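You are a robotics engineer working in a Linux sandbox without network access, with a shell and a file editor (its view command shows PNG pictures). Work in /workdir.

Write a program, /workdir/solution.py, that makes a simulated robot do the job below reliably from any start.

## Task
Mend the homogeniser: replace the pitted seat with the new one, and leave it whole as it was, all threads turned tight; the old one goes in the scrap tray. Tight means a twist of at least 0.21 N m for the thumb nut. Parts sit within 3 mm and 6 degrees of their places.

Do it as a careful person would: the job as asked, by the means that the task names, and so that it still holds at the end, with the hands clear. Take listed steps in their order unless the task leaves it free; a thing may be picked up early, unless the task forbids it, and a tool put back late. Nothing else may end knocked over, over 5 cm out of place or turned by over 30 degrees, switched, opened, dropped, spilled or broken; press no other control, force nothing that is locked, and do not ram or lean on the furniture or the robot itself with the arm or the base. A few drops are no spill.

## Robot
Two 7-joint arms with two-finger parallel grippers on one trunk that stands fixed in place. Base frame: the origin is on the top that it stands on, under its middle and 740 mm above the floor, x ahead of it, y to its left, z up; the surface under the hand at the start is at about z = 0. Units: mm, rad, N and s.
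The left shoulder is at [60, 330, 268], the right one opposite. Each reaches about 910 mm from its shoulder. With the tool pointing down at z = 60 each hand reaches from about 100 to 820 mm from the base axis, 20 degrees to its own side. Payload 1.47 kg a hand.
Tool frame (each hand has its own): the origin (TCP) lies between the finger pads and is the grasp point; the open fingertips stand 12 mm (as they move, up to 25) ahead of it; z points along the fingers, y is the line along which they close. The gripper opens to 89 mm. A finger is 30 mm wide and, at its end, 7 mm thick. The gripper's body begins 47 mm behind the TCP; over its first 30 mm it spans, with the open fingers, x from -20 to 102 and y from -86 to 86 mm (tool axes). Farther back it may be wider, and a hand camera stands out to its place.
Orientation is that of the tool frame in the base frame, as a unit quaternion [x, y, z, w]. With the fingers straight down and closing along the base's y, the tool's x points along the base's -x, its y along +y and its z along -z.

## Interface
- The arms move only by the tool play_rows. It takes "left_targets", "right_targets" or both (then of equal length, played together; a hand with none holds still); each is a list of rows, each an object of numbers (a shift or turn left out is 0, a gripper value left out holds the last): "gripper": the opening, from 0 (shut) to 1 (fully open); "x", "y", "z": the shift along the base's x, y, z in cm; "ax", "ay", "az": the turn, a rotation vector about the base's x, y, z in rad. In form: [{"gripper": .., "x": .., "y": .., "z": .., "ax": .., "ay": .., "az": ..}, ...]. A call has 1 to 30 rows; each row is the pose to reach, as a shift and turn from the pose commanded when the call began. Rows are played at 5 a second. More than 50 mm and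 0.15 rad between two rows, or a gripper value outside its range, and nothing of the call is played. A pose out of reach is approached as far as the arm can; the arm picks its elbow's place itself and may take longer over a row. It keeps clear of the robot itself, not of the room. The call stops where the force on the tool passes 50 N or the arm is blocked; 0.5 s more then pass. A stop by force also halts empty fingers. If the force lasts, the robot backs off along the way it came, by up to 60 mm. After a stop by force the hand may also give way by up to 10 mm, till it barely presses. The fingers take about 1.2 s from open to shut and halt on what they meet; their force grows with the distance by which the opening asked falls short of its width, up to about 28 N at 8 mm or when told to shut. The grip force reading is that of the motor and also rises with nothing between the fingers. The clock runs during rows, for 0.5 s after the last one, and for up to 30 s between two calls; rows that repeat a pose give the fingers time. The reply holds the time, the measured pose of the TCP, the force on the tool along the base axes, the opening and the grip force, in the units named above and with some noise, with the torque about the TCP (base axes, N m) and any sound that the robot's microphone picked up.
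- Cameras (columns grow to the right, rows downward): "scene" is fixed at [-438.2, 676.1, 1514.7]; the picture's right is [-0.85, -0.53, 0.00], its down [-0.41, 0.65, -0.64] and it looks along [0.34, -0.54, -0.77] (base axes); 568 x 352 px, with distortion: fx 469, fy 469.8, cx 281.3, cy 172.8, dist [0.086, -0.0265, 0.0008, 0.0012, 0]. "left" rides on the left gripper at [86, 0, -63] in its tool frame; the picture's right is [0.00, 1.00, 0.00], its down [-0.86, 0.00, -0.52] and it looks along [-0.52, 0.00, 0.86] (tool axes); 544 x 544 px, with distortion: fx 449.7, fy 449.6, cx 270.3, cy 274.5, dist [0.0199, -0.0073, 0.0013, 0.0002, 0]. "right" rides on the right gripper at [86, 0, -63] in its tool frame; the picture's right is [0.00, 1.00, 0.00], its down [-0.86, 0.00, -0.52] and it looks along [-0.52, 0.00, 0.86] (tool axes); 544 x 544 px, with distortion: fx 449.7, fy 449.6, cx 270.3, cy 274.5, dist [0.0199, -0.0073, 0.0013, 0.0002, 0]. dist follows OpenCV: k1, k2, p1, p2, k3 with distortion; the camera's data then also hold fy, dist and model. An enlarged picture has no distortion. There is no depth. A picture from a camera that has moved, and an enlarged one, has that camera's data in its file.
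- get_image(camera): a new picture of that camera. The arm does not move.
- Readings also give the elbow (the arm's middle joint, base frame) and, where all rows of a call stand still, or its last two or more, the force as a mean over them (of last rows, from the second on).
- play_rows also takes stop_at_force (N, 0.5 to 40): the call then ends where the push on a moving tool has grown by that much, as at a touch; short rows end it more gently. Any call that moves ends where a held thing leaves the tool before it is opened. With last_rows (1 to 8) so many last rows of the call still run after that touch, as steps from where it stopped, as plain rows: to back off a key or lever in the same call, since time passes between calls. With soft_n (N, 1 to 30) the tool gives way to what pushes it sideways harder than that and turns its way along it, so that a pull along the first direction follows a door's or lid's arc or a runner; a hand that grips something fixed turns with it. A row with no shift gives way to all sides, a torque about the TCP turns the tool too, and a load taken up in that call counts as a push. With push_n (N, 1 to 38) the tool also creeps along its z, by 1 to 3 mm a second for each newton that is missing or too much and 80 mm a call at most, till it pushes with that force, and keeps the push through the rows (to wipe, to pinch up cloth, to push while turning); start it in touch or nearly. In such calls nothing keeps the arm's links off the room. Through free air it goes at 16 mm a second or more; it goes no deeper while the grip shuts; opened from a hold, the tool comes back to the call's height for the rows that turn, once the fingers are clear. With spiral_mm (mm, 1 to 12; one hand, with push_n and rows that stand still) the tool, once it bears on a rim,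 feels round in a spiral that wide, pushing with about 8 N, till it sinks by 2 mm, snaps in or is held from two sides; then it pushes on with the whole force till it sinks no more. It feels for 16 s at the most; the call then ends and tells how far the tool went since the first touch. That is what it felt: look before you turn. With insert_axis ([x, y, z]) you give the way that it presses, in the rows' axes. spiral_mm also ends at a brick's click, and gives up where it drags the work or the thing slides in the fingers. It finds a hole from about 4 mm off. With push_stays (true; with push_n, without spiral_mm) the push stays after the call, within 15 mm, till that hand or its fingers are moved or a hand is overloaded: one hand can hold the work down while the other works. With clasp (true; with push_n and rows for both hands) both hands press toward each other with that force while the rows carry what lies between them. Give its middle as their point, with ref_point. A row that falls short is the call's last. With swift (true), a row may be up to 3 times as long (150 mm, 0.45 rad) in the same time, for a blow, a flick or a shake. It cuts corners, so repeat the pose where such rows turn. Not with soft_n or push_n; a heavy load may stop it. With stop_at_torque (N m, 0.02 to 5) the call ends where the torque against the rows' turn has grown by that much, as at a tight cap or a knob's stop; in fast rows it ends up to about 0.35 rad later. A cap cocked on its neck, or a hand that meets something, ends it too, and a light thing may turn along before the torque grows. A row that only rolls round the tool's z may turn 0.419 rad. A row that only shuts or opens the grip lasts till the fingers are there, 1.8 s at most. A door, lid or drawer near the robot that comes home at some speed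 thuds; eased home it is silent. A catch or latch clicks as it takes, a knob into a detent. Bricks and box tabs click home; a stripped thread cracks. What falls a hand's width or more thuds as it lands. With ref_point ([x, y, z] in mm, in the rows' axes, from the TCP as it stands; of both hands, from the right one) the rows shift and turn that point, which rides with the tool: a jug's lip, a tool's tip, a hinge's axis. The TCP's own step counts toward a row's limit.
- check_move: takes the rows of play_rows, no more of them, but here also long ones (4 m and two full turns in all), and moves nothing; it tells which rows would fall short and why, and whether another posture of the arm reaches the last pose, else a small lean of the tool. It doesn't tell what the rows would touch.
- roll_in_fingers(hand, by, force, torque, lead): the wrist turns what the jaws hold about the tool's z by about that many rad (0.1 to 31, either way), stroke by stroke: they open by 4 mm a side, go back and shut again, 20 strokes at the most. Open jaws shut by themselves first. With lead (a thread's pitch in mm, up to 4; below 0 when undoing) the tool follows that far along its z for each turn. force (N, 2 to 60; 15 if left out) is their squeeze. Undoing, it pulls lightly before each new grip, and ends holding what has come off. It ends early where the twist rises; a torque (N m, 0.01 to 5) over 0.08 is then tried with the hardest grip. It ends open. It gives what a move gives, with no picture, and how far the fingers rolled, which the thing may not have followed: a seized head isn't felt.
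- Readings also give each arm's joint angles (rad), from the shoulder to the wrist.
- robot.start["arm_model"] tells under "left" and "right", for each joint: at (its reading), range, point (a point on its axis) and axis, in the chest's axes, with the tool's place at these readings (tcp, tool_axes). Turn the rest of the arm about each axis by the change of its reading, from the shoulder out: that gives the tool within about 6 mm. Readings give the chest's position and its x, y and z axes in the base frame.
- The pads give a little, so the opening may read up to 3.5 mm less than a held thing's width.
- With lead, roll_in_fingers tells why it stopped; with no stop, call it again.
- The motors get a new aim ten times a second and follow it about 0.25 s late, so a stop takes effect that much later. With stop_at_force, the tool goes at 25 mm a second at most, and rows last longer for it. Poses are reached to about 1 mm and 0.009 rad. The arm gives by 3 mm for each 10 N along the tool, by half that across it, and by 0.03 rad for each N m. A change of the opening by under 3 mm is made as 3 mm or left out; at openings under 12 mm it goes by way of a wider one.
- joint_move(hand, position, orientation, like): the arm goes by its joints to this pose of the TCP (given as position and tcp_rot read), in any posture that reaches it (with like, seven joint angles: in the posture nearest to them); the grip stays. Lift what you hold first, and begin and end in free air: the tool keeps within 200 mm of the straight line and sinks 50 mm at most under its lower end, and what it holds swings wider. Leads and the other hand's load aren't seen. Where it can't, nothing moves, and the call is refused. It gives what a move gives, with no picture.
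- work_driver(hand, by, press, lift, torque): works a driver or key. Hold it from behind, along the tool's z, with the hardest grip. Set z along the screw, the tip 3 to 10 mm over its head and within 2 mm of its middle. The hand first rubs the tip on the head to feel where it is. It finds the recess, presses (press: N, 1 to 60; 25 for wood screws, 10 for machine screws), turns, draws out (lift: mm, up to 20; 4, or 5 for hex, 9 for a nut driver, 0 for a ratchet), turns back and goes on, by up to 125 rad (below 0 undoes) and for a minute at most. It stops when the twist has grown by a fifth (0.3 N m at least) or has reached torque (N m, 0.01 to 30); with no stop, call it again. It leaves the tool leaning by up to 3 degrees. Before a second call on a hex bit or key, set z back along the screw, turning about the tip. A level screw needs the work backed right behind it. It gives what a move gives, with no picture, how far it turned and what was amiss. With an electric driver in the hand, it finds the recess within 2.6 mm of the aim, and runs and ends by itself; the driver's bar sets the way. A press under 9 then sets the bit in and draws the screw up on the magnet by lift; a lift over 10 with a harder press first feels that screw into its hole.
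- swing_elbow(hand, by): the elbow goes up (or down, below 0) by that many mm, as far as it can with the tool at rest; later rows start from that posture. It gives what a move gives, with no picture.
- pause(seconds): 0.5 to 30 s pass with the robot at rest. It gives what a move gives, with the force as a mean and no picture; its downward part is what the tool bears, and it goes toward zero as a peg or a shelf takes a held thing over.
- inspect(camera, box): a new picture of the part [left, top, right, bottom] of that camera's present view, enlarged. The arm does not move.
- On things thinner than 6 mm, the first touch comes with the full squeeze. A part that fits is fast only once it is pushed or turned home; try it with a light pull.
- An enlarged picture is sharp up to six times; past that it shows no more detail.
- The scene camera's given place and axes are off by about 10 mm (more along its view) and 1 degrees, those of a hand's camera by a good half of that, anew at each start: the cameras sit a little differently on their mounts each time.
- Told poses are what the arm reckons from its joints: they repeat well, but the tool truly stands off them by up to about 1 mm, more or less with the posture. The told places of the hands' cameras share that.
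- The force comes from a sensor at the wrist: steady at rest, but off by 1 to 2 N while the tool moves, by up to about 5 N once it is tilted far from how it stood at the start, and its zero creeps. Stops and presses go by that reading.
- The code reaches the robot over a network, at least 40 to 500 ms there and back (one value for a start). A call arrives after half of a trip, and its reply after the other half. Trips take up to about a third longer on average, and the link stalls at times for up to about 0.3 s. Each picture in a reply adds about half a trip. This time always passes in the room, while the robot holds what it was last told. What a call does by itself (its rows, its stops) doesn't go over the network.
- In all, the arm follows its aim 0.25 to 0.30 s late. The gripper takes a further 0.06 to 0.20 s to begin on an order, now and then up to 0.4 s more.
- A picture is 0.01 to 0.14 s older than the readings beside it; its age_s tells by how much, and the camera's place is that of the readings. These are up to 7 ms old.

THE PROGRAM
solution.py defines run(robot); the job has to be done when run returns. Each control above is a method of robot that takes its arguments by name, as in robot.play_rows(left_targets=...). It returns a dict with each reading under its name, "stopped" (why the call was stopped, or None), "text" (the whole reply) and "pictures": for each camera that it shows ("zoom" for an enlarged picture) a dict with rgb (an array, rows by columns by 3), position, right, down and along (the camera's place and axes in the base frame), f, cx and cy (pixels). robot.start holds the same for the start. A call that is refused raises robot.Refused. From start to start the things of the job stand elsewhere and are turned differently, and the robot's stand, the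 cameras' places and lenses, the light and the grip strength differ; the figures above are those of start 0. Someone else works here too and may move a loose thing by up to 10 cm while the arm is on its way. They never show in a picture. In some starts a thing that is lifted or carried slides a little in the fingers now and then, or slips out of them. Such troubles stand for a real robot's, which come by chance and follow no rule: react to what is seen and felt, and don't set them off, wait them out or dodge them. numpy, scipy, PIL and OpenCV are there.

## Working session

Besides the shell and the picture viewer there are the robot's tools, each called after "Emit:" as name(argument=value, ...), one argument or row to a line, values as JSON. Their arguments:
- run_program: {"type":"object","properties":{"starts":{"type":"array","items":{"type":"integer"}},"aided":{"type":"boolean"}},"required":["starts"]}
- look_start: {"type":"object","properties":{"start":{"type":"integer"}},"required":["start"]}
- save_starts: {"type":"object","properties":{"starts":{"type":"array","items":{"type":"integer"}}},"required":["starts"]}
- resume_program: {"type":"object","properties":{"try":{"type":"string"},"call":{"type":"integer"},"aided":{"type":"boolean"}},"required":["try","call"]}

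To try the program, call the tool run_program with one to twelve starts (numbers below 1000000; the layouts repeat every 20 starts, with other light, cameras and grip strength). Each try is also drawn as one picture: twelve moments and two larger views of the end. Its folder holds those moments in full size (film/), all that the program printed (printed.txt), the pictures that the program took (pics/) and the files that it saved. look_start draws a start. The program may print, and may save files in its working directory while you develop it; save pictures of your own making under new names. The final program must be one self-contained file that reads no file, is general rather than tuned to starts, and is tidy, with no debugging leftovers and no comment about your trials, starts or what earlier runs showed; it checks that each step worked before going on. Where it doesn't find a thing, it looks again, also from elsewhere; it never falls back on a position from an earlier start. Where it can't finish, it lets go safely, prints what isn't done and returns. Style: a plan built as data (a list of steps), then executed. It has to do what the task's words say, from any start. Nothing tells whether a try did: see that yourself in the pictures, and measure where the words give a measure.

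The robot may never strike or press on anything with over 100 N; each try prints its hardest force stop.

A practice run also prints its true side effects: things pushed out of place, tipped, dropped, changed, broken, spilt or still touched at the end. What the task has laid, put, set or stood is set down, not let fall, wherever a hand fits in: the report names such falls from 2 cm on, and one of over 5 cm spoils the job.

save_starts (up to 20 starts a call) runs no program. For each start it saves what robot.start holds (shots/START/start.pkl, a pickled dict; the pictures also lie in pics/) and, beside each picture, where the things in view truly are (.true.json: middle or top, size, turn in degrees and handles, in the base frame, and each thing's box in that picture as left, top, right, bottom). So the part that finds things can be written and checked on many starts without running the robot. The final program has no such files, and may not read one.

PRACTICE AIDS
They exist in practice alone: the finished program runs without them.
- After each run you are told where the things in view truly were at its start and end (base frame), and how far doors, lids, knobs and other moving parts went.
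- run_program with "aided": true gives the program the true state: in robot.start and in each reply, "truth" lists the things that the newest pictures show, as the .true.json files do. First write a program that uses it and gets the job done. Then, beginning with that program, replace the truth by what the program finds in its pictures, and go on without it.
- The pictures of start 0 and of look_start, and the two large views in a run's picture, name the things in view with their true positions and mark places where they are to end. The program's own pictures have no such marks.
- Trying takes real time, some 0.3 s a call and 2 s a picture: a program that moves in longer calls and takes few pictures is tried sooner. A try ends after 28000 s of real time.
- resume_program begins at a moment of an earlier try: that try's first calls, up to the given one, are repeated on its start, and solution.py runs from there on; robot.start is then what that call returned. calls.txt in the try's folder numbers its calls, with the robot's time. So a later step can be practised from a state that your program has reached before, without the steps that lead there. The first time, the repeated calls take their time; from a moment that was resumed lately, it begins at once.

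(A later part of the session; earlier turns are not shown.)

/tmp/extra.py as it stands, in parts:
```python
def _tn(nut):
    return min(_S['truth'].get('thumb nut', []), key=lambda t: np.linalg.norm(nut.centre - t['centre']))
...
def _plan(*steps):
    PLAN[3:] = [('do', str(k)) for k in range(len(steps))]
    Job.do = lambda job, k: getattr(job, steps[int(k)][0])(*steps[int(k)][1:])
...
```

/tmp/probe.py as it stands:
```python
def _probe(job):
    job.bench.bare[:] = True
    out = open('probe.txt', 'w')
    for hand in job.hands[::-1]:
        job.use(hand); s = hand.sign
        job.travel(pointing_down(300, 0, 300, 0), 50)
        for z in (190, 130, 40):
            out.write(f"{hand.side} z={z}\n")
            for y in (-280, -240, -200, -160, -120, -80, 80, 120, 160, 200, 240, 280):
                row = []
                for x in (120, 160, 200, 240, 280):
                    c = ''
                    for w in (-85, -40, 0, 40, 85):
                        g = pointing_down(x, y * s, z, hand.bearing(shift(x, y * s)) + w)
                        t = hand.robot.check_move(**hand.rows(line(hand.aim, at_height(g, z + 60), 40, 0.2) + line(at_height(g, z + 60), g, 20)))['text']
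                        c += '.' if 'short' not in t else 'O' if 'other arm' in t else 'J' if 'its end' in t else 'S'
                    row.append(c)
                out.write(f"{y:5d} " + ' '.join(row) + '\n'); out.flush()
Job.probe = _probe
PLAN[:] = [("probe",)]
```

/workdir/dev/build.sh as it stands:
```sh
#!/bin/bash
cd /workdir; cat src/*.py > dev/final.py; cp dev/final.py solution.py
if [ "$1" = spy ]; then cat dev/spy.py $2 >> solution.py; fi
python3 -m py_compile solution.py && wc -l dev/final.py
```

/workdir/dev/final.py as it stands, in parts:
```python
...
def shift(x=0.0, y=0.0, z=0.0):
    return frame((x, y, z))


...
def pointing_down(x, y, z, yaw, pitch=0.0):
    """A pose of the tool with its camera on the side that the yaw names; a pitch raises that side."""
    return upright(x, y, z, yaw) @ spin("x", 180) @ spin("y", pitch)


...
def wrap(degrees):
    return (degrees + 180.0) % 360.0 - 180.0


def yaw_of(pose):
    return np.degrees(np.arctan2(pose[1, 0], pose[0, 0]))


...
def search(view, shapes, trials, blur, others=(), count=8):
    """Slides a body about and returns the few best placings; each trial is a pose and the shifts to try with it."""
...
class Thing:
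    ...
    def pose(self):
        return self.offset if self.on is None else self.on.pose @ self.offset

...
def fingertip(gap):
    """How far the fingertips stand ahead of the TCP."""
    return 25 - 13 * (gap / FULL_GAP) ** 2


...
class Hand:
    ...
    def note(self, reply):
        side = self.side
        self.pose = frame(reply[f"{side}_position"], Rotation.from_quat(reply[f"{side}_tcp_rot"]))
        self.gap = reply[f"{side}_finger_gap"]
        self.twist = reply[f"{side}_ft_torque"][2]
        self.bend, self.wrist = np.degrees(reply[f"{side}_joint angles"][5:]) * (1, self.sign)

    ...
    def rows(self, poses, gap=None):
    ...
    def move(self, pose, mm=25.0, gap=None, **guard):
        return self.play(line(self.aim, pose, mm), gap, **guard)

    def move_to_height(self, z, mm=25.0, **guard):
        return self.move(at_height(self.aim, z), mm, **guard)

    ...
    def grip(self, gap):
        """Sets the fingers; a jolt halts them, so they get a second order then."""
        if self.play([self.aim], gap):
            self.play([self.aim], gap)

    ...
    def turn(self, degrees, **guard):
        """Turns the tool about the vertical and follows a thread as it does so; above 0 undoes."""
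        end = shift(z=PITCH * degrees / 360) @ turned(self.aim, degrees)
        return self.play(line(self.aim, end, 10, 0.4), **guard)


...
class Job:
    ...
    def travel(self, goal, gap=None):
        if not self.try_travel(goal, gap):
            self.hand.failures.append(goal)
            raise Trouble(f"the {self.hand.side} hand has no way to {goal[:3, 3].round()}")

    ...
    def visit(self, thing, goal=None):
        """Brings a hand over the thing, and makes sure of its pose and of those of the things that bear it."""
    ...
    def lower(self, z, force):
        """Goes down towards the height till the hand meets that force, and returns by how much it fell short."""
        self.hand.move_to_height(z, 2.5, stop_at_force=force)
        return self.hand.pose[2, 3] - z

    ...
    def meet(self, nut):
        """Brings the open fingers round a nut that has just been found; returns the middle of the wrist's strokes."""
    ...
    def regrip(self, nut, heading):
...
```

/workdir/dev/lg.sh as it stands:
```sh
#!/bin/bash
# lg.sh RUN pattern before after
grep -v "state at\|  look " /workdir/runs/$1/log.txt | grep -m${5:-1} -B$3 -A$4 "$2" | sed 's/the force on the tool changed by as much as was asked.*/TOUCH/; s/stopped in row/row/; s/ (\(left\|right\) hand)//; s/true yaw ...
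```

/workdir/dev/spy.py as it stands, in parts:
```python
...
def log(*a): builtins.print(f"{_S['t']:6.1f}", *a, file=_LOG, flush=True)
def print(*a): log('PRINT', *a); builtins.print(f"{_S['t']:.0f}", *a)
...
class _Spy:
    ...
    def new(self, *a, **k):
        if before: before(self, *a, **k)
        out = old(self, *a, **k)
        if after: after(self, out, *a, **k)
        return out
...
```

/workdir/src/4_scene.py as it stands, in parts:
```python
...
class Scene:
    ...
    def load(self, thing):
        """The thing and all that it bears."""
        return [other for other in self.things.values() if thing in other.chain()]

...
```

Emit:
run_program(
  starts=[1,2,3,4,5,7],
  aided=true,
)

```text
start 1: the program ran to its end; ended at 760 s after 394 calls; force stops 0; side effects: none; picture: runs/038_start1/film.png
truly, at the start (base frame, mm): homogeniser block middle [298.0, -115.0, 61.0], turned -74.0 degrees; new seat middle [348.0, 299.0, 13.0], turned -88.0 degrees; valve guide middle [298.0, -115.0, 44.0], turned -74.0 degrees; valve plunger middle [298.0, -115.0, 77.0], turned -74.0 degrees; yoke middle [298.0, -115.0, 100.0], turned -73.0 degrees; thumb nut middle [287.0, -77.0, 114.0], turned -74.0 degrees; thumb nut middle [309.0, -153.0, 114.0], turned -74.0 degrees; scrap top [330.0, -428.0, 4.0], turned -103.0 degrees; leaflet middle [521.0, -71.0, 133.0], turned -83.0 degrees; scrap tray middle [330.0, -428.0, 9.0], turned -103.0 degrees; wipes pack middle [635.0, -520.0, 38.0], turned -90.0 degrees
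truly, at the end (base frame, mm): homogeniser block middle [298.0, -115.0, 61.0], turned -74.0 degrees; new seat middle [348.0, 299.0, 13.0], turned -88.0 degrees; valve guide middle [300.0, 100.0, 14.0], turned -74.0 degrees; valve plunger middle [299.0, 100.0, 43.0], turned -74.0 degrees; valve spring middle [299.0, 100.0, 48.0], turned -74.0 degrees; yoke middle [359.0, -279.0, 6.0], turned -74.0 degrees; thumb nut middle [240.0, 20.0, 9.0], turned -40.0 degrees; thumb nut middle [308.0, -154.0, 114.0], turned 95.0 degrees; pitted seat middle [332.0, -429.0, 13.0], turned 167.0 degrees; scrap top [330.0, -428.0, 4.0], turned -103.0 degrees; scrap tray middle [330.0, -428.0, 9.0], turned -103.0 degrees
variant 9
752 first nut 2155:114.25:22 2163:114.25:45 end 2163.0 114.25 yaw 94.0
760 The homogeniser is mended.

start 2: the program ran to its end; ended at 804 s after 445 calls; force stops 0; side effects: none; picture: runs/038_start2/film.png
truly, at the start (base frame, mm): homogeniser block middle [289.0, -150.0, 61.0], turned -115.0 degrees; valve guide middle [289.0, -150.0, 44.0], turned -115.0 degrees; valve plunger middle [289.0, -150.0, 77.0], turned -115.0 degrees; valve spring middle [289.0, -150.0, 82.0], turned -115.0 degrees; yoke middle [289.0, -150.0, 100.0], turned -115.0 degrees; thumb nut middle [306.0, -114.0, 114.0], turned -115.0 degrees; thumb nut middle [272.0, -186.0, 114.0], turned -115.0 degrees; scrap top [328.0, -466.0, 4.0], turned -99.0 degrees; scrap tray middle [328.0, -466.0, 9.0], turned -99.0 degrees; leaflet middle [505.0, -133.0, 133.0], turned -89.0 degrees; wipes pack middle [585.0, -570.0, 38.0], turned -90.0 degrees
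truly, at the end (base frame, mm): homogeniser block middle [289.0, -150.0, 61.0], turned -115.0 degrees; new seat middle [289.0, -150.0, 33.0], turned 155.0 degrees; valve guide middle [161.0, 42.0, 14.0], turned -115.0 degrees; valve plunger middle [161.0, 42.0, 43.0], turned -115.0 degrees; valve spring middle [161.0, 42.0, 48.0], turned -115.0 degrees; yoke middle [281.0, 42.0, 6.0], turned -115.0 degrees; thumb nut middle [306.0, -114.0, 114.0], turned 108.0 degrees; thumb nut middle [161.0, -118.0, 9.0], turned 117.0 degrees; pitted seat middle [329.0, -469.0, 13.0], turned 165.0 degrees; scrap top [328.0, -466.0, 4.0], turned -99.0 degrees; scrap tray middle [328.0, -466.0, 9.0], turned -99.0 degrees; wipes pack middle [585.0, -570.0, 38.0], turned -90.0 degrees
variant 10
504 do 4: the pitted seat slipped out of the fingers
792 first nut 2140:114.25:10 2158:114.25:28 end 2158.0 114.25 yaw 108.0
804 The homogeniser is mended.

start 3: the program ran to its end; ended at 808 s after 449 calls; force stops 0; side effects: none; picture: runs/038_start3/film.png
truly, at the start (base frame, mm): homogeniser block middle [334.0, -244.0, 61.0], turned -123.0 degrees; new seat middle [349.0, 235.0, 13.0], turned -88.0 degrees; valve guide middle [334.0, -244.0, 44.0], turned -123.0 degrees; valve plunger middle [334.0, -244.0, 77.0], turned -123.0 degrees; yoke middle [334.0, -244.0, 100.0], turned -123.0 degrees; thumb nut middle [356.0, -211.0, 114.0], turned -123.0 degrees; thumb nut middle [312.0, -277.0, 114.0], turned -123.0 degrees; scrap top [372.0, -533.0, 4.0], turned -64.0 degrees; leaflet middle [583.0, -127.0, 133.0], turned -98.0 degrees; scrap tray middle [372.0, -533.0, 9.0], turned -64.0 degrees; spares tray middle [357.0, 235.0, 9.0], turned -88.0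 degrees
truly, at the end (base frame, mm): homogeniser block middle [334.0, -244.0, 61.0], turned -123.0 degrees; new seat middle [349.0, 235.0, 13.0], turned -88.0 degrees; valve guide middle [335.0, -244.0, 44.0], turned -123.0 degrees; valve plunger middle [334.0, -244.0, 77.0], turned -123.0 degrees; valve spring middle [334.0, -244.0, 82.0], turned -123.0 degrees; yoke middle [333.0, -244.0, 100.0], turned -123.0 degrees; thumb nut middle [356.0, -211.0, 114.0], turned 68.0 degrees; thumb nut middle [401.0, -379.0, 9.0], turned 43.0 degrees; scrap top [372.0, -533.0, 4.0], turned -64.0 degrees; scrap tray middle [372.0, -533.0, 9.0], turned -64.0 degrees
variant 11
801 first nut 2162:114.25:29 end 2162.0 114.25 yaw 68.0
808 The homogeniser is mended.

start 4: the program ran to its end; ended at 805 s after 361 calls; force stops 0; side effects: none; picture: runs/038_start4/film.png
truly, at the start (base frame, mm): homogeniser block middle [326.0, -195.0, 61.0], turned -59.0 degrees; valve guide middle [326.0, -195.0, 44.0], turned -59.0 degrees; valve plunger middle [326.0, -195.0, 77.0], turned -59.0 degrees; valve spring middle [326.0, -195.0, 82.0], turned -59.0 degrees; yoke middle [326.0, -195.0, 100.0], turned -59.0 degrees; thumb nut middle [305.0, -161.0, 114.0], turned -59.0 degrees; thumb nut middle [347.0, -230.0, 114.0], turned -59.0 degrees; scrap top [376.0, -442.0, 4.0], turned -55.0 degrees; leaflet middle [552.0, 26.0, 133.0], turned -86.0 degrees; scrap tray middle [376.0, -442.0, 9.0], turned -55.0 degrees; wipes pack middle [635.0, -520.0, 38.0], turned -90.0 degrees
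truly, at the end (base frame, mm): homogeniser block middle [326.0, -195.0, 61.0], turned -59.0 degrees; valve guide middle [261.0, -520.0, 14.0], turned -59.0 degrees; valve plunger middle [261.0, -520.0, 43.0], turned -59.0 degrees; valve spring middle [261.0, -520.0, 48.0], turned -59.0 degrees; yoke middle [341.0, -1.0, 6.0], turned -58.0 degrees; thumb nut middle [441.0, -299.0, 9.0], turned -46.0 degrees; thumb nut middle [347.0, -230.0, 114.0], turned 132.0 degrees; pitted seat middle [326.0, -195.0, 33.0], turned -59.0 degrees; scrap top [376.0, -442.0, 4.0], turned -55.0 degrees; scrap tray middle [376.0, -442.0, 9.0], turned -55.0 degrees
variant 12
797 first nut 2143:114.25:13 2162:114.25:36 end 2162.0 114.25 yaw 132.0
804 The homogeniser is mended.

start 5: the program ran to its end; ended at 813 s after 439 calls; force stops 0; side effects: none; picture: runs/038_start5/film.png
truly, at the start (base frame, mm): homogeniser block middle [184.0, 57.0, 61.0], turned -148.0 degrees; new seat middle [387.0, 200.0, 13.0], turned -108.0 degrees; valve guide middle [184.0, 57.0, 44.0], turned -148.0 degrees; valve plunger middle [184.0, 57.0, 77.0], turned -148.0 degrees; valve spring middle [184.0, 57.0, 82.0], turned -148.0 degrees; yoke middle [184.0, 57.0, 100.0], turned -147.0 degrees; thumb nut middle [218.0, 79.0, 114.0], turned -148.0 degrees; thumb nut middle [150.0, 36.0, 114.0], turned -148.0 degrees; scrap top [334.0, -519.0, 4.0], turned -59.0 degrees; leaflet middle [589.0, -225.0, 133.0], turned -87.0 degrees; spares tray middle [394.0, 198.0, 9.0], turned -108.0 degrees
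truly, at the end (base frame, mm): homogeniser block middle [184.0, 58.0, 61.0], turned -148.0 degrees; valve guide middle [185.0, 57.0, 44.0], turned -148.0 degrees; valve plunger middle [185.0, 58.0, 77.0], turned -148.0 degrees; valve spring middle [185.0, 58.0, 82.0], turned -148.0 degrees; yoke middle [301.0, -119.0, 6.0], turned -147.0 degrees; thumb nut middle [218.0, 79.0, 114.0], turned 111.0 degrees; thumb nut middle [301.0, -18.0, 9.0], turned -119.0 degrees; pitted seat middle [336.0, -520.0, 13.0], turned 151.0 degrees; scrap top [334.0, -519.0, 4.0], turned -59.0 degrees; scrap tray middle [334.0, -519.0, 9.0], turned -59.0 degrees
variant 13
805 first nut 2162:114.25:30 end 2162.0 114.25 yaw 111.0
813 The homogeniser is mended.

start 7: the program ran to its end; ended at 685 s after 398 calls; force stops 0; side effects: none; picture: runs/038_start7/film.png
truly, at the start (base frame, mm): homogeniser block middle [336.0, -179.0, 61.0], turned -136.0 degrees; new seat middle [373.0, 222.0, 13.0], turned -91.0 degrees; valve guide middle [336.0, -179.0, 44.0], turned -136.0 degrees; valve plunger middle [337.0, -179.0, 77.0], turned -136.0 degrees; valve spring middle [337.0, -179.0, 82.0], turned -136.0 degrees; yoke middle [337.0, -179.0, 100.0], turned -136.0 degrees; thumb nut middle [365.0, -151.0, 114.0], turned -136.0 degrees; thumb nut middle [308.0, -207.0, 114.0], turned -136.0 degrees; scrap top [347.0, -598.0, 4.0], turned -123.0 degrees; leaflet middle [598.0, -262.0, 133.0], turned -89.0 degrees; spares tray middle [381.0, 221.0, 9.0], turned -91.0 degrees; glove pack middle [635.0, 270.0, 38.0], turned -90.0 degrees; scrap tray middle [347.0, -598.0, 9.0], turned -123.0 degrees
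truly, at the end (base frame, mm): homogeniser block middle [336.0, -179.0, 61.0], turned -136.0 degrees; valve guide middle [337.0, -179.0, 44.0], turned -135.0 degrees; valve plunger middle [337.0, -179.0, 73.0], turned -135.0 degrees; valve spring middle [337.0, -179.0, 78.0], turned -135.0 degrees; yoke middle [321.0, 1.0, 6.0], turned -136.0 degrees; thumb nut middle [365.0, -151.0, 114.0], turned 7.0 degrees; thumb nut middle [401.0, -298.0, 9.0], turned 117.0 degrees; pitted seat middle [346.0, -602.0, 13.0], turned 147.0 degrees; scrap top [347.0, -599.0, 4.0], turned -123.0 degrees; scrap tray middle [347.0, -599.0, 9.0], turned -123.0 degrees
variant 14
678 first nut 2158:114.25:28 end 2158.0 114.25 yaw 6.0
685 The homogeniser is mended.
```

```bash
cd /workdir; cat >> dev/probe.py <<'E'
def _touch(job, gap, z, force, turn=0):
    job.visit(job.things['yoke']); hand = job.hand; b = job.block.pose
    tool = min((pointing_down(*b[:2, 3], z + fingertip(gap), yaw_of(b) + turn + t) for t in (0, 180)), key=hand.strain)
    job.travel(shift(z=45) @ tool, gap); hand.grip(gap); hand.move(shift(z=6) @ tool, 10); job.lower(tool[2, 3] - 4, 3); out = []
    for _ in range(30):
        r = hand.robot.play_rows(**hand.rows([shift(z=-0.5) @ hand.aim] * 3)); hand.aim = shift(z=-0.5) @ hand.aim; hand.note(r); f = r[hand.side + '_contact_force'][2]
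        out.append(f"{hand.pose[2, 3]:.1f}:{f:.0f}")
        if abs(f) > force: break
    print('touch', hand.side, ' '.join(out[:5]), '..', out[-1]); hand.move_to_height(tool[2, 3] + 45, 10)
Job.touch = _touch
_TOT = {}
def _to(job, name, goal, step, stop=0.5, show=True):
    """turns till the true count reaches goal"""
    nut = job.things[name]; job.visit(nut); hand = job.hand; middle = job.meet(nut); out = []; total = _TOT.get(name, 0); last = _tn(nut)['yaw']; sign = np.sign(goal - total); idle = 0
    def left(): return sign * (goal - total) > 1.5 and idle < 12 and abs(hand.twist) < stop
    while left():
        job.regrip(nut, middle + sign * 80); gone = 0
        while left() and gone + step <= 160:
            d = min(step, abs(goal - total)); hand.turn(-sign * d); gone += d; t = _tn(nut); m = wrap(last - t['yaw']); total += m; last = t['yaw']; idle = idle + 1 if abs(m) < 0.3 * d else 0
            out.append(f"{total:.0f}:{sign * hand.twist * 100:.0f}")
    _TOT[name] = total
    if show: print(name[0], ' '.join(out), 'yoke', _S['truth']['yoke'][0]['tilt'])
    hand.grip(nut.width + 18)
Job.to = _to
def _roll(job, name, by, **kw):
    nut = job.things[name]; job.visit(nut); hand = job.hand; job.meet(nut); last = _tn(nut)['yaw']
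    r = hand.robot.roll_in_fingers(hand=hand.side, by=by, **kw); hand.note(r); hand.aim = hand.pose; t = _tn(nut); _TOT[name] = _TOT.get(name, 0) + wrap(last - t['yaw'])
    print('roll', name[0], by, kw, 'went', wrap(last - t['yaw']), _TOT[name], r['stopped'], [l for l in r['text'].split('\n') if l.strip() and not l.startswith(('time', 'left_', 'right_', 'chest', 'head', 'left joints', 'right joints', 'stopped', 'stops so'))])
    hand.grip(nut.width + 18)
Job.roll = lambda job, name, by, kw: _roll(job, name, by, **kw)
E
cat > /tmp/x.py <<'E'
A, B = 'first nut', 'second nut'
NUTS = [('unscrew', A), ('unscrew', B)]
OFF = [('take_off', 'yoke'), ('take_off', 'guide')]
SWAP = [('scrap', 'pitted seat'), ('fit', 'new seat')]
ON = [('fit', 'guide'), ('fit', 'plunger'), ('fit', 'spring'), ('fit', 'yoke')]
NEAR = [('fit', B), ('fit', A), ('to', A, 2100, 80, 0.5, False), ('to', B, 2100, 80, 0.5, False)]
V = {15: NUTS + OFF + [('take_off', 'pitted seat'), ('fit', 'new seat')] + ON + [('fit', A), ('down', A)],
     16: NUTS + OFF + SWAP + ON + [('touch', 14, 106, 30, 90), ('fit', A), ('down', A)],
     17: NUTS + [('touch', 0, 112, 8)] + OFF + SWAP + ON + [('touch', 0, 112, 8)] + NEAR + [('to', n, g, 5) for g in range(2130, 2300, 30) for n in (A, B)] + [('to', A, 2100, 8), ('to', B, 2100, 8)],
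     18: NUTS + OFF + SWAP + ON + NEAR + [('to', A, 2160, 10), ('to', B, 2160, 10)] + [('roll', n, 1.5, dict(lead=1.25, torque=q, force=60)) for q in (0.3, 0.5) for n in (A, B)] + [('to', A, 2100, 8), ('to', B, 2100, 8)]}
_run2 = run
TRIES = 3
def run(robot):
    b = next(t for t in robot.start['truth'] if t['name'] == 'homogeniser block')['centre']
    v = KEY[min(KEY, key=lambda k: abs(k[0] - b[0]) + abs(k[1] - b[1]))]
    builtins.print('variant', v); _plan(*V[v]); _run2(robot)
KEY = {(298.0, -115.0): 15, (289.0, -150.0): 16, (334.0, -244.0): 17, (326.0, -195.0): 12, (184.0, 57.0): 18, (223.0, -121.0): 2, (336.0, -179.0): 17, (324.0, 252.0): 7}
E
cat dev/probe.py /tmp/x.py > /tmp/extra.py; dev/build.sh spy /tmp/extra.py
```

```text
1478 dev/final.py
```

Emit:
run_program(
  starts=[1,2,3,5,7],
  aided=true,
)

```text
start 1: the program ran to its end; ended at 943 s after 496 calls; force stops 0; side effects: none; picture: runs/039_start1/film.png
truly, at the start (base frame, mm): homogeniser block middle [298.0, -115.0, 61.0], turned -74.0 degrees; new seat middle [348.0, 299.0, 13.0], turned -88.0 degrees; valve guide middle [298.0, -115.0, 44.0], turned -74.0 degrees; valve plunger middle [298.0, -115.0, 77.0], turned -74.0 degrees; yoke middle [298.0, -115.0, 100.0], turned -73.0 degrees; thumb nut middle [287.0, -77.0, 114.0], turned -74.0 degrees; thumb nut middle [309.0, -153.0, 114.0], turned -74.0 degrees; scrap top [330.0, -428.0, 4.0], turned -103.0 degrees; leaflet middle [521.0, -71.0, 133.0], turned -83.0 degrees; scrap tray middle [330.0, -428.0, 9.0], turned -103.0 degrees; wipes pack middle [635.0, -520.0, 38.0], turned -90.0 degrees
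truly, at the end (base frame, mm): homogeniser block middle [298.0, -115.0, 61.0], turned -74.0 degrees; new seat middle [298.0, -115.0, 33.0], turned -163.0 degrees; valve guide middle [298.0, -114.0, 44.0], turned -74.0 degrees; valve plunger middle [298.0, -115.0, 77.0], turned -73.0 degrees; yoke middle [299.0, -116.0, 100.0], turned -74.0 degrees; thumb nut middle [241.0, 21.0, 9.0], turned 64.0 degrees; thumb nut middle [309.0, -154.0, 114.0], turned -135.0 degrees; pitted seat middle [160.0, 2.0, 9.0], turned -119.0 degrees; scrap top [330.0, -428.0, 4.0], turned -103.0 degrees; scrap tray middle [330.0, -428.0, 9.0], turned -103.0 degrees
variant 15
934 first nut 81:121.75:0 2127:114.25:-1 2267:113.75:2 end 2407.0 yaw -135.0 yoke 2
942 The homogeniser is mended.

start 2: the program ran to its end; ended at 1032 s after 629 calls; force stops 0; side effects: none; picture: runs/039_start2/film.png
truly, at the start (base frame, mm): homogeniser block middle [289.0, -150.0, 61.0], turned -115.0 degrees; valve guide middle [289.0, -150.0, 44.0], turned -115.0 degrees; valve plunger middle [289.0, -150.0, 77.0], turned -115.0 degrees; valve spring middle [289.0, -150.0, 82.0], turned -115.0 degrees; yoke middle [289.0, -150.0, 100.0], turned -115.0 degrees; thumb nut middle [306.0, -114.0, 114.0], turned -115.0 degrees; thumb nut middle [272.0, -186.0, 114.0], turned -115.0 degrees; scrap top [328.0, -466.0, 4.0], turned -99.0 degrees; scrap tray middle [328.0, -466.0, 9.0], turned -99.0 degrees; leaflet middle [505.0, -133.0, 133.0], turned -89.0 degrees; wipes pack middle [585.0, -570.0, 38.0], turned -90.0 degrees
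truly, at the end (base frame, mm): homogeniser block middle [289.0, -150.0, 61.0], turned -115.0 degrees; valve guide middle [290.0, -150.0, 44.0], turned -115.0 degrees; valve plunger middle [289.0, -150.0, 77.0], turned -114.0 degrees; valve spring middle [290.0, -150.0, 82.0], turned -117.0 degrees; yoke middle [289.0, -149.0, 100.0], turned -114.0 degrees; thumb nut middle [306.0, -114.0, 114.0], turned -64.0 degrees; thumb nut middle [157.0, -116.0, 9.0], turned -143.0 degrees; pitted seat middle [329.0, -469.0, 13.0], turned 141.0 degrees; scrap top [328.0, -466.0, 4.0], turned -99.0 degrees; scrap tray middle [328.0, -466.0, 9.0], turned -99.0 degrees; wipes pack middle [585.0, -570.0, 38.0], turned -90.0 degrees
variant 16
400 do 1: the second nut slipped out of the fingers
705 touch right 130.8:0 130.8:3 130.8:3 130.7:5 130.7:5 .. 130.2:32
706 do 10: the right hand could not go on (stopped in row 4 (right hand): the held thing left the tool; the commanded pose is now the measured one)
756 touch right 130.9:1 130.8:3 130.8:3 130.7:6 130.7:5 .. 130.1:30
758 do 10: the right hand could not go on (stopped in row 4 (right hand): the held thing left the tool; the commanded pose is now the measured one)
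825 touch left 130.5:-0 130.4:2 130.4:2 130.3:4 130.3:4 .. 130.1:24
1022 first nut 80:121.75:-2 2122:114.25:1 2262:113.75:1 end 2401.0 yaw -64.0 yoke 2
1032 The homogeniser is mended.

start 3: the program ran to its end; ended at 1289 s after 785 calls; force stops 0; side effects: none; picture: runs/039_start3/film.png
truly, at the start (base frame, mm): homogeniser block middle [334.0, -244.0, 61.0], turned -123.0 degrees; new seat middle [349.0, 235.0, 13.0], turned -88.0 degrees; valve guide middle [334.0, -244.0, 44.0], turned -123.0 degrees; valve plunger middle [334.0, -244.0, 77.0], turned -123.0 degrees; yoke middle [334.0, -244.0, 100.0], turned -123.0 degrees; thumb nut middle [356.0, -211.0, 114.0], turned -123.0 degrees; thumb nut middle [312.0, -277.0, 114.0], turned -123.0 degrees; scrap top [372.0, -533.0, 4.0], turned -64.0 degrees; leaflet middle [583.0, -127.0, 133.0], turned -98.0 degrees; scrap tray middle [372.0, -533.0, 9.0], turned -64.0 degrees; spares tray middle [357.0, 235.0, 9.0], turned -88.0 degrees
truly, at the end (base frame, mm): homogeniser block middle [334.0, -244.0, 61.0], turned -124.0 degrees; valve guide middle [334.0, -244.0, 44.0], turned -124.0 degrees; valve plunger middle [334.0, -244.0, 77.0], turned -124.0 degrees; valve spring middle [334.0, -244.0, 82.0], turned -124.0 degrees; yoke middle [334.0, -244.0, 100.0], turned -124.0 degrees; thumb nut middle [356.0, -211.0, 114.0], turned -50.0 degrees; thumb nut middle [312.0, -278.0, 114.0], turned 138.0 degrees; pitted seat middle [373.0, -533.0, 13.0], turned 146.0 degrees; scrap top [372.0, -533.0, 4.0], turned -64.0 degrees; scrap tray middle [372.0, -533.0, 9.0], turned -64.0 degrees
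variant 17
441 touch right 136.4:0 136.3:3 136.3:3 136.3:4 136.3:4 .. 136.4:8
699 touch right 136.4:0 136.4:3 136.4:3 136.4:5 136.4:5 .. 136.4:8
1020 f 2105:-1 2110:-2 2115:-1 2120:-1 2125:-3 2130:0 yoke 0
1040 s 2105:-4 2110:-6 2115:-1 2120:1 2125:-2 2129:-1 yoke 0
1058 f 2135:0 2140:0 2145:1 2150:1 2155:1 2160:2 yoke 0
1081 s 2134:1 2139:2 2144:1 2150:3 2155:3 2160:3 yoke 0
1103 f 2165:5 2170:4 2175:6 2180:6 2185:14 2190:19 yoke 0
1123 s 2165:13 2169:13 2174:17 2179:26 2184:24 2189:32 yoke 0
1144 f 2194:42 2197:42 2198:33 2198:26 2198:23 2198:11 2198:-1 2199:44 2203:55 yoke 0
1167 s 2189:5 2189:25 2192:42 2197:41 2201:45 2205:61 yoke 0
1182 f 2206:69 yoke 0
1206 s 2205:34 2205:27 2205:19 2205:-10 2205:0 2205:56 yoke 0
1224 f 2206:18 2206:11 2206:11 2207:54 yoke 0
1248 s 2206:32 2206:29 2206:21 2206:9 2206:-4 2206:50 yoke 0
1265 f 2207:37 2200:55 yoke 0
1283 s 2199:51 yoke 0
1289 The homogeniser is mended.

start 5: the program ran to its end; ended at 1185 s after 658 calls; force stops 0; side effects: none; picture: runs/039_start5/film.png
truly, at the start (base frame, mm): homogeniser block middle [184.0, 57.0, 61.0], turned -148.0 degrees; new seat middle [387.0, 200.0, 13.0], turned -108.0 degrees; valve guide middle [184.0, 57.0, 44.0], turned -148.0 degrees; valve plunger middle [184.0, 57.0, 77.0], turned -148.0 degrees; valve spring middle [184.0, 57.0, 82.0], turned -148.0 degrees; yoke middle [184.0, 57.0, 100.0], turned -147.0 degrees; thumb nut middle [218.0, 79.0, 114.0], turned -148.0 degrees; thumb nut middle [150.0, 36.0, 114.0], turned -148.0 degrees; scrap top [334.0, -519.0, 4.0], turned -59.0 degrees; leaflet middle [589.0, -225.0, 133.0], turned -87.0 degrees; spares tray middle [394.0, 198.0, 9.0], turned -108.0 degrees
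truly, at the end (base frame, mm): homogeniser block middle [184.0, 58.0, 61.0], turned -148.0 degrees; valve guide middle [185.0, 58.0, 44.0], turned -148.0 degrees; valve plunger middle [185.0, 59.0, 77.0], turned -148.0 degrees; valve spring middle [185.0, 59.0, 82.0], turned -148.0 degrees; yoke middle [185.0, 58.0, 100.0], turned -148.0 degrees; thumb nut middle [218.0, 79.0, 115.0], turned -55.0 degrees; thumb nut middle [150.0, 36.0, 115.0], turned -154.0 degrees; pitted seat middle [336.0, -520.0, 13.0], turned 151.0 degrees; scrap top [334.0, -519.0, 4.0], turned -59.0 degrees; scrap tray middle [334.0, -519.0, 9.0], turned -59.0 degrees
variant 18
994 f 2110:3 2120:-2 2131:2 2140:2 2150:2 2160:1 yoke 0
1015 s 2110:1 2120:4 2130:-2 2140:3 2150:6 2160:8 yoke 0
1043 roll f 1.5 {'lead': 1.25, 'torque': 0.3, 'force': 60} went 38.0 2198.0 the twist at the wrist rose to the torque asked for ['fingers rolled: 0.349', 'strokes: 2']
1068 roll s 1.5 {'lead': 1.25, 'torque': 0.3, 'force': 60} went 18.0 2178.0 the twist at the wrist rose to the torque asked for ['fingers rolled: 0.017', 'strokes: 2']
1095 roll f 1.5 {'lead': 1.25, 'torque': 0.5, 'force': 60} went 17.0 2215.0 the twist at the wrist rose to the torque asked for ['fingers rolled: 0.349', 'strokes: 2']
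1120 roll s 1.5 {'lead': 1.25, 'torque': 0.5, 'force': 60} went 11.0 2189.0 the twist at the wrist rose to the torque asked for ['fingers rolled: 0.0', 'strokes: 2']
1148 f 2208:35 2199:27 2192:24 2184:20 2176:4 2167:18 2159:9 2151:11 2143:8 2135:1 2127:5 2119:3 2111:2 2103:2 2100:3 yoke 0
1175 s 2181:-0 2173:-0 2165:1 2157:-1 2149:-0 2141:-1 2133:-5 2125:-1 2117:-0 2109:-2 2101:1 yoke 0
1185 The homogeniser is mended.

start 7: the program ran to its end; ended at 1226 s after 795 calls; force stops 0; side effects: none; picture: runs/039_start7/film.png
truly, at the start (base frame, mm): homogeniser block middle [336.0, -179.0, 61.0], turned -136.0 degrees; new seat middle [373.0, 222.0, 13.0], turned -91.0 degrees; valve guide middle [336.0, -179.0, 44.0], turned -136.0 degrees; valve plunger middle [337.0, -179.0, 77.0], turned -136.0 degrees; valve spring middle [337.0, -179.0, 82.0], turned -136.0 degrees; yoke middle [337.0, -179.0, 100.0], turned -136.0 degrees; thumb nut middle [365.0, -151.0, 114.0], turned -136.0 degrees; thumb nut middle [308.0, -207.0, 114.0], turned -136.0 degrees; scrap top [347.0, -598.0, 4.0], turned -123.0 degrees; leaflet middle [598.0, -262.0, 133.0], turned -89.0 degrees; spares tray middle [381.0, 221.0, 9.0], turned -91.0 degrees; glove pack middle [635.0, 270.0, 38.0], turned -90.0 degrees; scrap tray middle [347.0, -598.0, 9.0], turned -123.0 degrees
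truly, at the end (base frame, mm): homogeniser block middle [336.0, -179.0, 61.0], turned -136.0 degrees; new seat middle [336.0, -179.0, 33.0], turned 165.0 degrees; valve guide middle [336.0, -179.0, 44.0], turned -136.0 degrees; valve plunger middle [336.0, -178.0, 77.0], turned -136.0 degrees; valve spring middle [336.0, -178.0, 82.0], turned -136.0 degrees; yoke middle [336.0, -179.0, 100.0], turned -136.0 degrees; thumb nut middle [365.0, -151.0, 114.0], turned 93.0 degrees; thumb nut middle [308.0, -207.0, 114.0], turned 37.0 degrees; pitted seat middle [347.0, -602.0, 13.0], turned 147.0 degrees; scrap top [347.0, -598.0, 4.0], turned -123.0 degrees; scrap tray middle [347.0, -598.0, 9.0], turned -123.0 degrees
variant 17
416 touch right 136.2:1 136.2:3 136.2:3 136.0:5 136.0:5 .. 136.2:9
683 touch right 136.1:0 136.1:3 136.1:3 136.1:4 136.1:5 .. 136.1:8
983 f 2105:1 2110:3 2115:2 2120:2 2125:4 2130:2 yoke 0
1002 s 2106:4 2111:-3 2116:4 2121:3 2126:3 2130:4 yoke 0
1020 f 2135:3 2140:1 2145:4 2150:4 2155:3 2160:3 yoke 0
1039 s 2135:4 2140:4 2145:4 2150:2 2155:8 2160:8 yoke 0
1058 f 2165:3 2170:12 2175:10 2180:12 2185:18 2190:20 yoke 0
1078 s 2161:17 2166:20 2171:17 2175:14 2180:34 2185:34 2189:41 yoke 0
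1098 f 2191:38 2192:32 2192:26 2192:18 2192:12 2192:12 2195:36 2199:56 yoke 0
1119 s 2192:41 2193:45 2193:26 2193:32 2193:21 2193:14 2193:0 2194:46 2199:52 yoke 0
1139 f 2199:48 2199:42 2200:38 2200:29 2200:25 2200:18 2200:6 2200:28 2203:62 yoke 0
1154 s 2203:55 yoke 0
1169 f 2207:70 yoke 0
1184 s 2203:60 yoke 0
1202 f 2207:23 2207:10 2207:41 2200:53 yoke 0
1219 s 2203:27 2203:9 2202:52 yoke 0
1226 The homogeniser is mended.
```

```bash
cd /workdir; W=150 dev/lg.sh 039_start5 " roll0" 1 2 4 | grep -v PRINT; python3 - <<'E'
import glob,re,numpy as np
Z=[];T=[]
for f in glob.glob('/workdir/runs/0[23]*/log.txt'):
    step=None;first=False
    for l in open(f):
        if 'STEP' in l:
            step=l.split()[2]; 
            if step=='unscrew' and float(l.split()[0])<420: first=True
            else: first=False
        m=re.search(r'see (first|second) nut ([\d.]+) \(([-\d.]+),([-\d.]+),([-\d.]+) ',l)
        if m and first and 100<float(m[5])<110: Z.append(float(m[5])-106); first=False
        if m and step=='run_down' and 111.5<float(m[5])<117: T.append(float(m[5])-113.5)
for A in (Z,T): A=np.array(A); print(len(A),A.mean().round(2),A.std().round(2),np.sort(A)[[0,1,2,-3,-2,-1]].round(1))
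E
```

```text
1028.2 #580 r play10 [218.5,78.6,133.0] h69 F[0.0,-0.2,0.1] Tz0.02 g46.8 J[34,2,35,132,-1,46,1] 
1043.2 #581 r roll0 [218.4,78.4,132.6] h33 F[0.0,0.1,0.2] Tz0.02 g44.4 J[35,2,34,132,-1,46,37] the twist at the wrist rose to the torque asked for ['f
1044.6 #582 r play1 [218.4,78.5,132.6] h33 F[0.2,0.0,0.1] Tz0.01 g47.6 J[35,2,34,132,-1,46,37] 
--
1053.7 #589 r play10 [150.1,36.6,133.8] h61 F[0.1,-0.2,0.0] Tz0.02 g47.6 J[42,-12,34,144,9,46,8] 
1068.3 #590 r roll0 [150.6,36.4,133.8] h44 F[0.2,-0.2,0.3] Tz0.01 g44.8 J[40,-12,36,144,10,46,24] the twist at the wrist rose to the torque asked for 
1069.7 #591 r play1 [150.6,36.4,133.8] h44 F[0.1,-0.1,0.2] Tz0.01 g47.6 J[40,-12,36,144,10,46,24] 
--
1079.5 #598 r play10 [218.4,78.2,132.8] h69 F[0.2,0.3,0.1] Tz0.01 g47.6 J[37,2,32,132,-1,47,1] 
1095.2 #599 r roll0 [218.7,78.8,132.2] h34 F[0.0,-0.1,0.2] Tz0.01 g44.8 J[37,2,32,132,-1,46,36] the twist at the wrist rose to the torque asked for ['
1096.6 #600 r play1 [218.7,78.8,132.2] h34 F[-0.1,0.1,0.1] Tz0.01 g47.6 J[37,2,32,132,-1,46,36] 
--
1105.9 #607 r play10 [150.3,36.3,133.3] h61 F[0.1,-0.1,0.3] Tz0.02 g47.6 J[44,-11,32,144,8,46,9] 
1119.8 #608 r roll0 [150.4,36.3,132.9] h51 F[0.0,0.0,0.2] Tz0.03 g41.6 J[43,-11,33,144,8,46,18] the twist at the wrist rose to the torque asked for ['
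1120.9 #609 r play1 [150.4,36.3,132.9] h51 F[0.0,0.0,0.1] Tz0.02 g46.8 J[43,-11,33,144,8,46,18] 
132 -0.2 0.5 [-2.2 -1.5 -1.4  1.   1.   1.4]
77 -0.08 0.43 [-1.5 -1.3 -0.9  0.6  0.8  0.9]
```

```bash
cd /workdir; python3 - <<'E'
import pickle,numpy as np
from PIL import Image
S=pickle.load(open('runs/036_start6/log.pkl','rb'))
I=[i for i,s in enumerate(S) if 447<s['t']<740]
print([(i,S[i]['t'],S[i]['hand']) for i in I])
W=Image.new('RGB',(4*360,2*360))
for k,i in enumerate(I[:8]): W.paste(Image.fromarray(S[i]['pic']['rgb']).resize((360,360)),(k%4*360,k//4*360))
W.save('/tmp/z.png')
E
sed -n 1,400p src/4_scene.py
```

```text
[(26, 447.9, 'right'), (27, 463.3, 'right'), (28, 467.9, 'right'), (29, 491.1, 'right'), (30, 520.9, 'left'), (31, 534.7, 'left'), (32, 548.5, 'left'), (33, 559.2, 'left'), (34, 567.6, 'left'), (35, 578.4, 'left'), (36, 601.5, 'right'), (37, 614.3, 'right'), (38, 640.3, 'left'), (39, 650.8, 'left'), (40, 663.5, 'left'), (41, 688.9, 'right'), (42, 699.8, 'right'), (43, 711.3, 'right'), (44, 721.9, 'right'), (45, 731.9, 'right')]
# ------------------------------------------------------------------------------------------------ the scene

PLAIN = 0.58    # the score from which no other ways of resting are tried
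SURE = 0.42     # the least score for which a thing counts as seen
LIKELY = 0.35   # the least score for which a find is followed up
WAYS = (("standing", 0.0), ("lying", 0.03), ("perched", 0.1))   # in which a thing may rest, and the doubt of each


class Scene:
    """Where the things are believed to be, and the ways to check that against a view."""

    def __init__(self):
        self.things, self.bench = make_things(), Bench()
        self.trays = [self.things["scrap tray"], self.things["spares tray"]]

    def known(self):
        return [thing for thing in self.things.values() if thing.chain()[0].offset is not None]

    def load(self, thing):
        """The thing and all that it bears."""
        return [other for other in self.things.values() if thing in other.chain()]

    def besides(self, thing):
        return [other for other in self.known() if thing not in other.chain()]

    def whole(self, thing):
        """The shapes of the thing and of all that it bears, in its frame."""
        return thing.shapes + [Placed(shape, other.offset) for other in self.things.values() if other.on is thing
                               for shape in self.whole(other)]

    def tray_at(self, pose):
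        return next((tray for tray in self.trays if tray.offset is not None
                     and (np.abs(inverse(tray.pose) @ pose)[:2, 3] < (61, 51)).all()), None)

    def shapes_of(self, things):
        return [Placed(shape, thing.pose) for thing in things for shape in thing.shapes]

    def recognise(self, view, thing, trials, leeway, blur=1.5, axes=np.eye(4), with_load=False):
        """The best fit to the thing's edges and colour that the trials lead to, and its score (0 to 1)."""
        shapes = self.whole(thing) if with_load else thing.shapes
        others = self.shapes_of(other for other in (self.besides(thing) if with_load else self.known())
                                if other is not thing)
        coloured, best = view.coloured(thing.colour), (None, 0.0)
        for pose in search(view, shapes, trials, blur, others):
            pose, support = fit(view, shapes, pose, leeway, others, 2 + 2 * blur, axes, 0.6 if with_load else 0.35)
            core = apply(pose, thing.core)
            core = core[view.shows(core, others)]
            share = view.pick(coloured, core).sum() / max(len(core), 1)
            best = max(best, (pose, support * min(1.0, share / 0.5)), key=lambda item: item[1])
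        return best

    def in_fingers(self, view, thing):
        axes, middle = thing.on.pose, shift(*thing.middle)
        shifts = apply(axes, grid(8, 1, (-0.6, 0.6))[:, (0, 2, 1)]) - axes[:3, 3]
        trials = [(thing.pose @ middle @ spin("y", pitch) @ inverse(middle), shifts)
                  for pitch in ((0, -9, 9) if thing.round else (0, -5, 5, -10, 10))]
        leeway = (3, 1, 1, 0, 0.5, 0) if thing.round else (3, 1, 1, 0, 2, 0.5)
        return self.recognise(view, thing, trials, leeway, axes=axes)

    def on_base(self, view, thing):
        trials = [(thing.place @ shift(z=z), grid(0, 1, range(-3, 3))) for z in np.arange(0, thing.slide + 3, 6)]
        leeway = (1, 0.1, 3, 0, 0, 0) if thing.round else (1, 1, 3, 1, 1, 1)
        pose, score = self.recognise(view, thing, trials, leeway, axes=spin("z", yaw_of(view.pose)))
        return pose, score if score and pose[2, 3] > thing.place[2, 3] - 5 else 0.0

    def standing(self, view, thing):
        turns = (0,) if thing.round else (0, -3, 3)
        trials = [(turned(thing.pose, turn), grid(10, 1)) for turn in turns]
        return self.recognise(view, thing, trials, (3, 3, 0, 0, 0, max(turns)))

    def anywhere(self, view, thing, way):
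        """Tries the thing, at rest on whatever is known to be there, wherever the view shows its colour."""
        blur = 2.5 if thing.base else 3.0
        step = (3 if way == "perched" else 1.5) * blur * view.eye[2] / view.focal[0]
        likely = ndimage.binary_closing(view.coloured(thing.colour) & ~view.bare(), iterations=6 if thing.base else 12)
        spots = grid(1.3 * view.eye[2], step) + (*view.eye[:2], 0)
        relief = self.bench.relief(self.besides(thing) if thing.base else [])
        if thing.base:
            spots = spots[self.bench.at(ndimage.binary_dilation(self.bench.bare, iterations=4), spots)]
        if way == "perched":
            spots = spots[self.bench.at(self.bench.widened(relief, thing.radius) > TRAY_FLOOR + 1, spots)]
        for taken in thing.dead_ends + [other.centre for other in self.besides(thing) if other.shapes is thing.shapes]:
            spots = spots[np.linalg.norm((spots - taken)[:, :2], axis=1) > 15]
        trials, ground = [], self.bench.at(relief, spots)
        for pose in thing.attitudes(way):
            body = apply(pose, thing.points)
            some = spots + np.outer(ground - body[:, 2].min(), (0, 0, 1))
            if way == "perched":
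                body = body[::len(body) // 40 + 1] * (0.7, 0.7, 1)
                some[:, 2] = np.maximum(some[:, 2], (self.bench.at(relief, spots[:, None] + body) - body[:, 2]).max(1))
            some = some[view.pick(likely, some) & ((ground < TRAY_FLOOR + 1) | (way == "perched"))]
            trials.append((pose, some[view.shows(some)]))
        if not thing.base:
            leeway = (8, 8, 5, 0.5, 0.5, 5)
        elif way == "perched":
            leeway = (8, 8, 0 if thing.round else 5, 10, 10, 10)
        else:
            leeway = (8, 8, 0, 0, 0, 10)
        return self.recognise(view, thing, trials, leeway, blur, with_load=True)

    def confirm(self, view, thing):
        """Looks for the thing close to where it is believed to be, and notes its pose if it is there."""
        where = self.in_fingers if isinstance(thing.on, Hand) else self.on_base if thing.fitted else self.standing
        pose, score = where(view, thing)
        if score > SURE:
            thing.put(pose, thing.on)
        return score > SURE

    def discover(self, views, thing):
        """Looks for the thing all over the views, and notes the likeliest pose, if there is any."""
        finds = []
        for view in views:
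            unexplained = view.without(self.shapes_of(self.besides(thing)))
            for way, doubt in WAYS if thing.base else WAYS[:1]:
                if thing.base and any(score > PLAIN for score, _, _ in finds):
                    break
                pose, score = self.anywhere(unexplained, thing, way)
                if score and (way != "perched" or apply(pose, thing.points)[:, 2].min() > -2.5):
                    finds.append((score - doubt, pose, None))
            if thing.base:
                pose, score = self.on_base(view, thing)
                finds.append((score + 0.03, pose, thing.base))
        score, pose, base = max(finds, key=lambda item: item[0], default=(0, None, None))
        if score < (LIKELY if thing.base else SURE):
            return False
        if thing.base:
            thing.put(pose, base or self.tray_at(pose))
            thing.fallen |= not (thing.parked or thing.fitted)
        else:
            thing.put(upright(*pose[:2, 3], 0, yaw_of(pose)))
        return True


class Bench:
    """A map of the bench from above. Whatever has not been seen to be bare counts as tall."""

    CELL = 4.0
    TALL = 270.0
    ROBOT = ((0, 0, 68), (60, 330, 130), (60, -330, 130))   # x, y and radius of the post and of the arms' feet

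    def __init__(self):
        x, y = np.meshgrid(np.arange(-300, 900, self.CELL), np.arange(-1000, 1000, self.CELL), indexing="ij")
        self.cells = np.dstack([x, y, 0 * x])
        self.bare = np.zeros(x.shape, bool)
        self.robot = np.any([np.hypot(x - ahead, y - aside) < radius for ahead, aside, radius in self.ROBOT], axis=0)

    def index(self, points):
        cells = np.rint((points[..., :2] - self.cells[0, 0, :2]) / self.CELL)
        return np.clip(cells, 0, np.array(self.bare.shape) - 1).astype(np.int32)

    def at(self, layer, points):
        return layer[tuple(np.moveaxis(self.index(points), -1, 0))]

    def under(self, points):
        corners = cv2.convexHull(np.ascontiguousarray(self.index(points)[:, ::-1]))
        return cv2.fillConvexPoly(np.zeros(self.bare.shape, np.uint8), corners, 1) > 0

    def learn(self, views, things):
        """Notes what the views show to be bare; the known things and their shadows stand on bare bench, too."""
        cells = self.cells.reshape(-1, 3)
        for view in views:
            self.bare |= (view.shows(cells) & view.pick(view.bare(), cells)).reshape(self.bare.shape)
        for thing in things:
            self.bare |= ndimage.distance_transform_edt(~self.under(apply(thing.pose, thing.points))) * self.CELL < 40
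        self.bare = ~ndimage.binary_opening(~self.bare, iterations=3, border_value=1)

    def relief(self, things, margin=0.0):
        """How high the things stand in each cell, or within the margin of it."""
        ground = np.zeros(self.bare.shape)
        for thing in things:
            for shape in (shape for shape in thing.shapes if not isinstance(shape, Hole)):
                points = apply(thing.pose, points_on([shape], 10))
                ground = np.maximum(ground, self.under(points) * points[:, 2].max())
        return self.widened(ground, margin)

    def heights(self, things, margin=0.0):
        """The relief, together with the robot and all that is unknown."""
        return np.maximum(self.relief(things, margin), self.widened(self.TALL * (self.robot | ~self.bare), margin))

    def widened(self, ground, margin):
        return ndimage.maximum_filter(ground, 2 * int(margin / self.CELL) + 1)

    def lowest(self, ground, body, pose):
        """The height of the pose at which the body (points in its frame) would touch down."""
        points = apply(pose, body)
        return pose[2, 3] + (self.at(ground, points) - points[:, 2]).max()

    def spots(self, things, room):
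        """Places with so much bare bench round them."""
        free = ndimage.distance_transform_edt(self.heights(things) == 0) * self.CELL > room
        return self.cells[::5, ::5][free[::5, ::5]]
```

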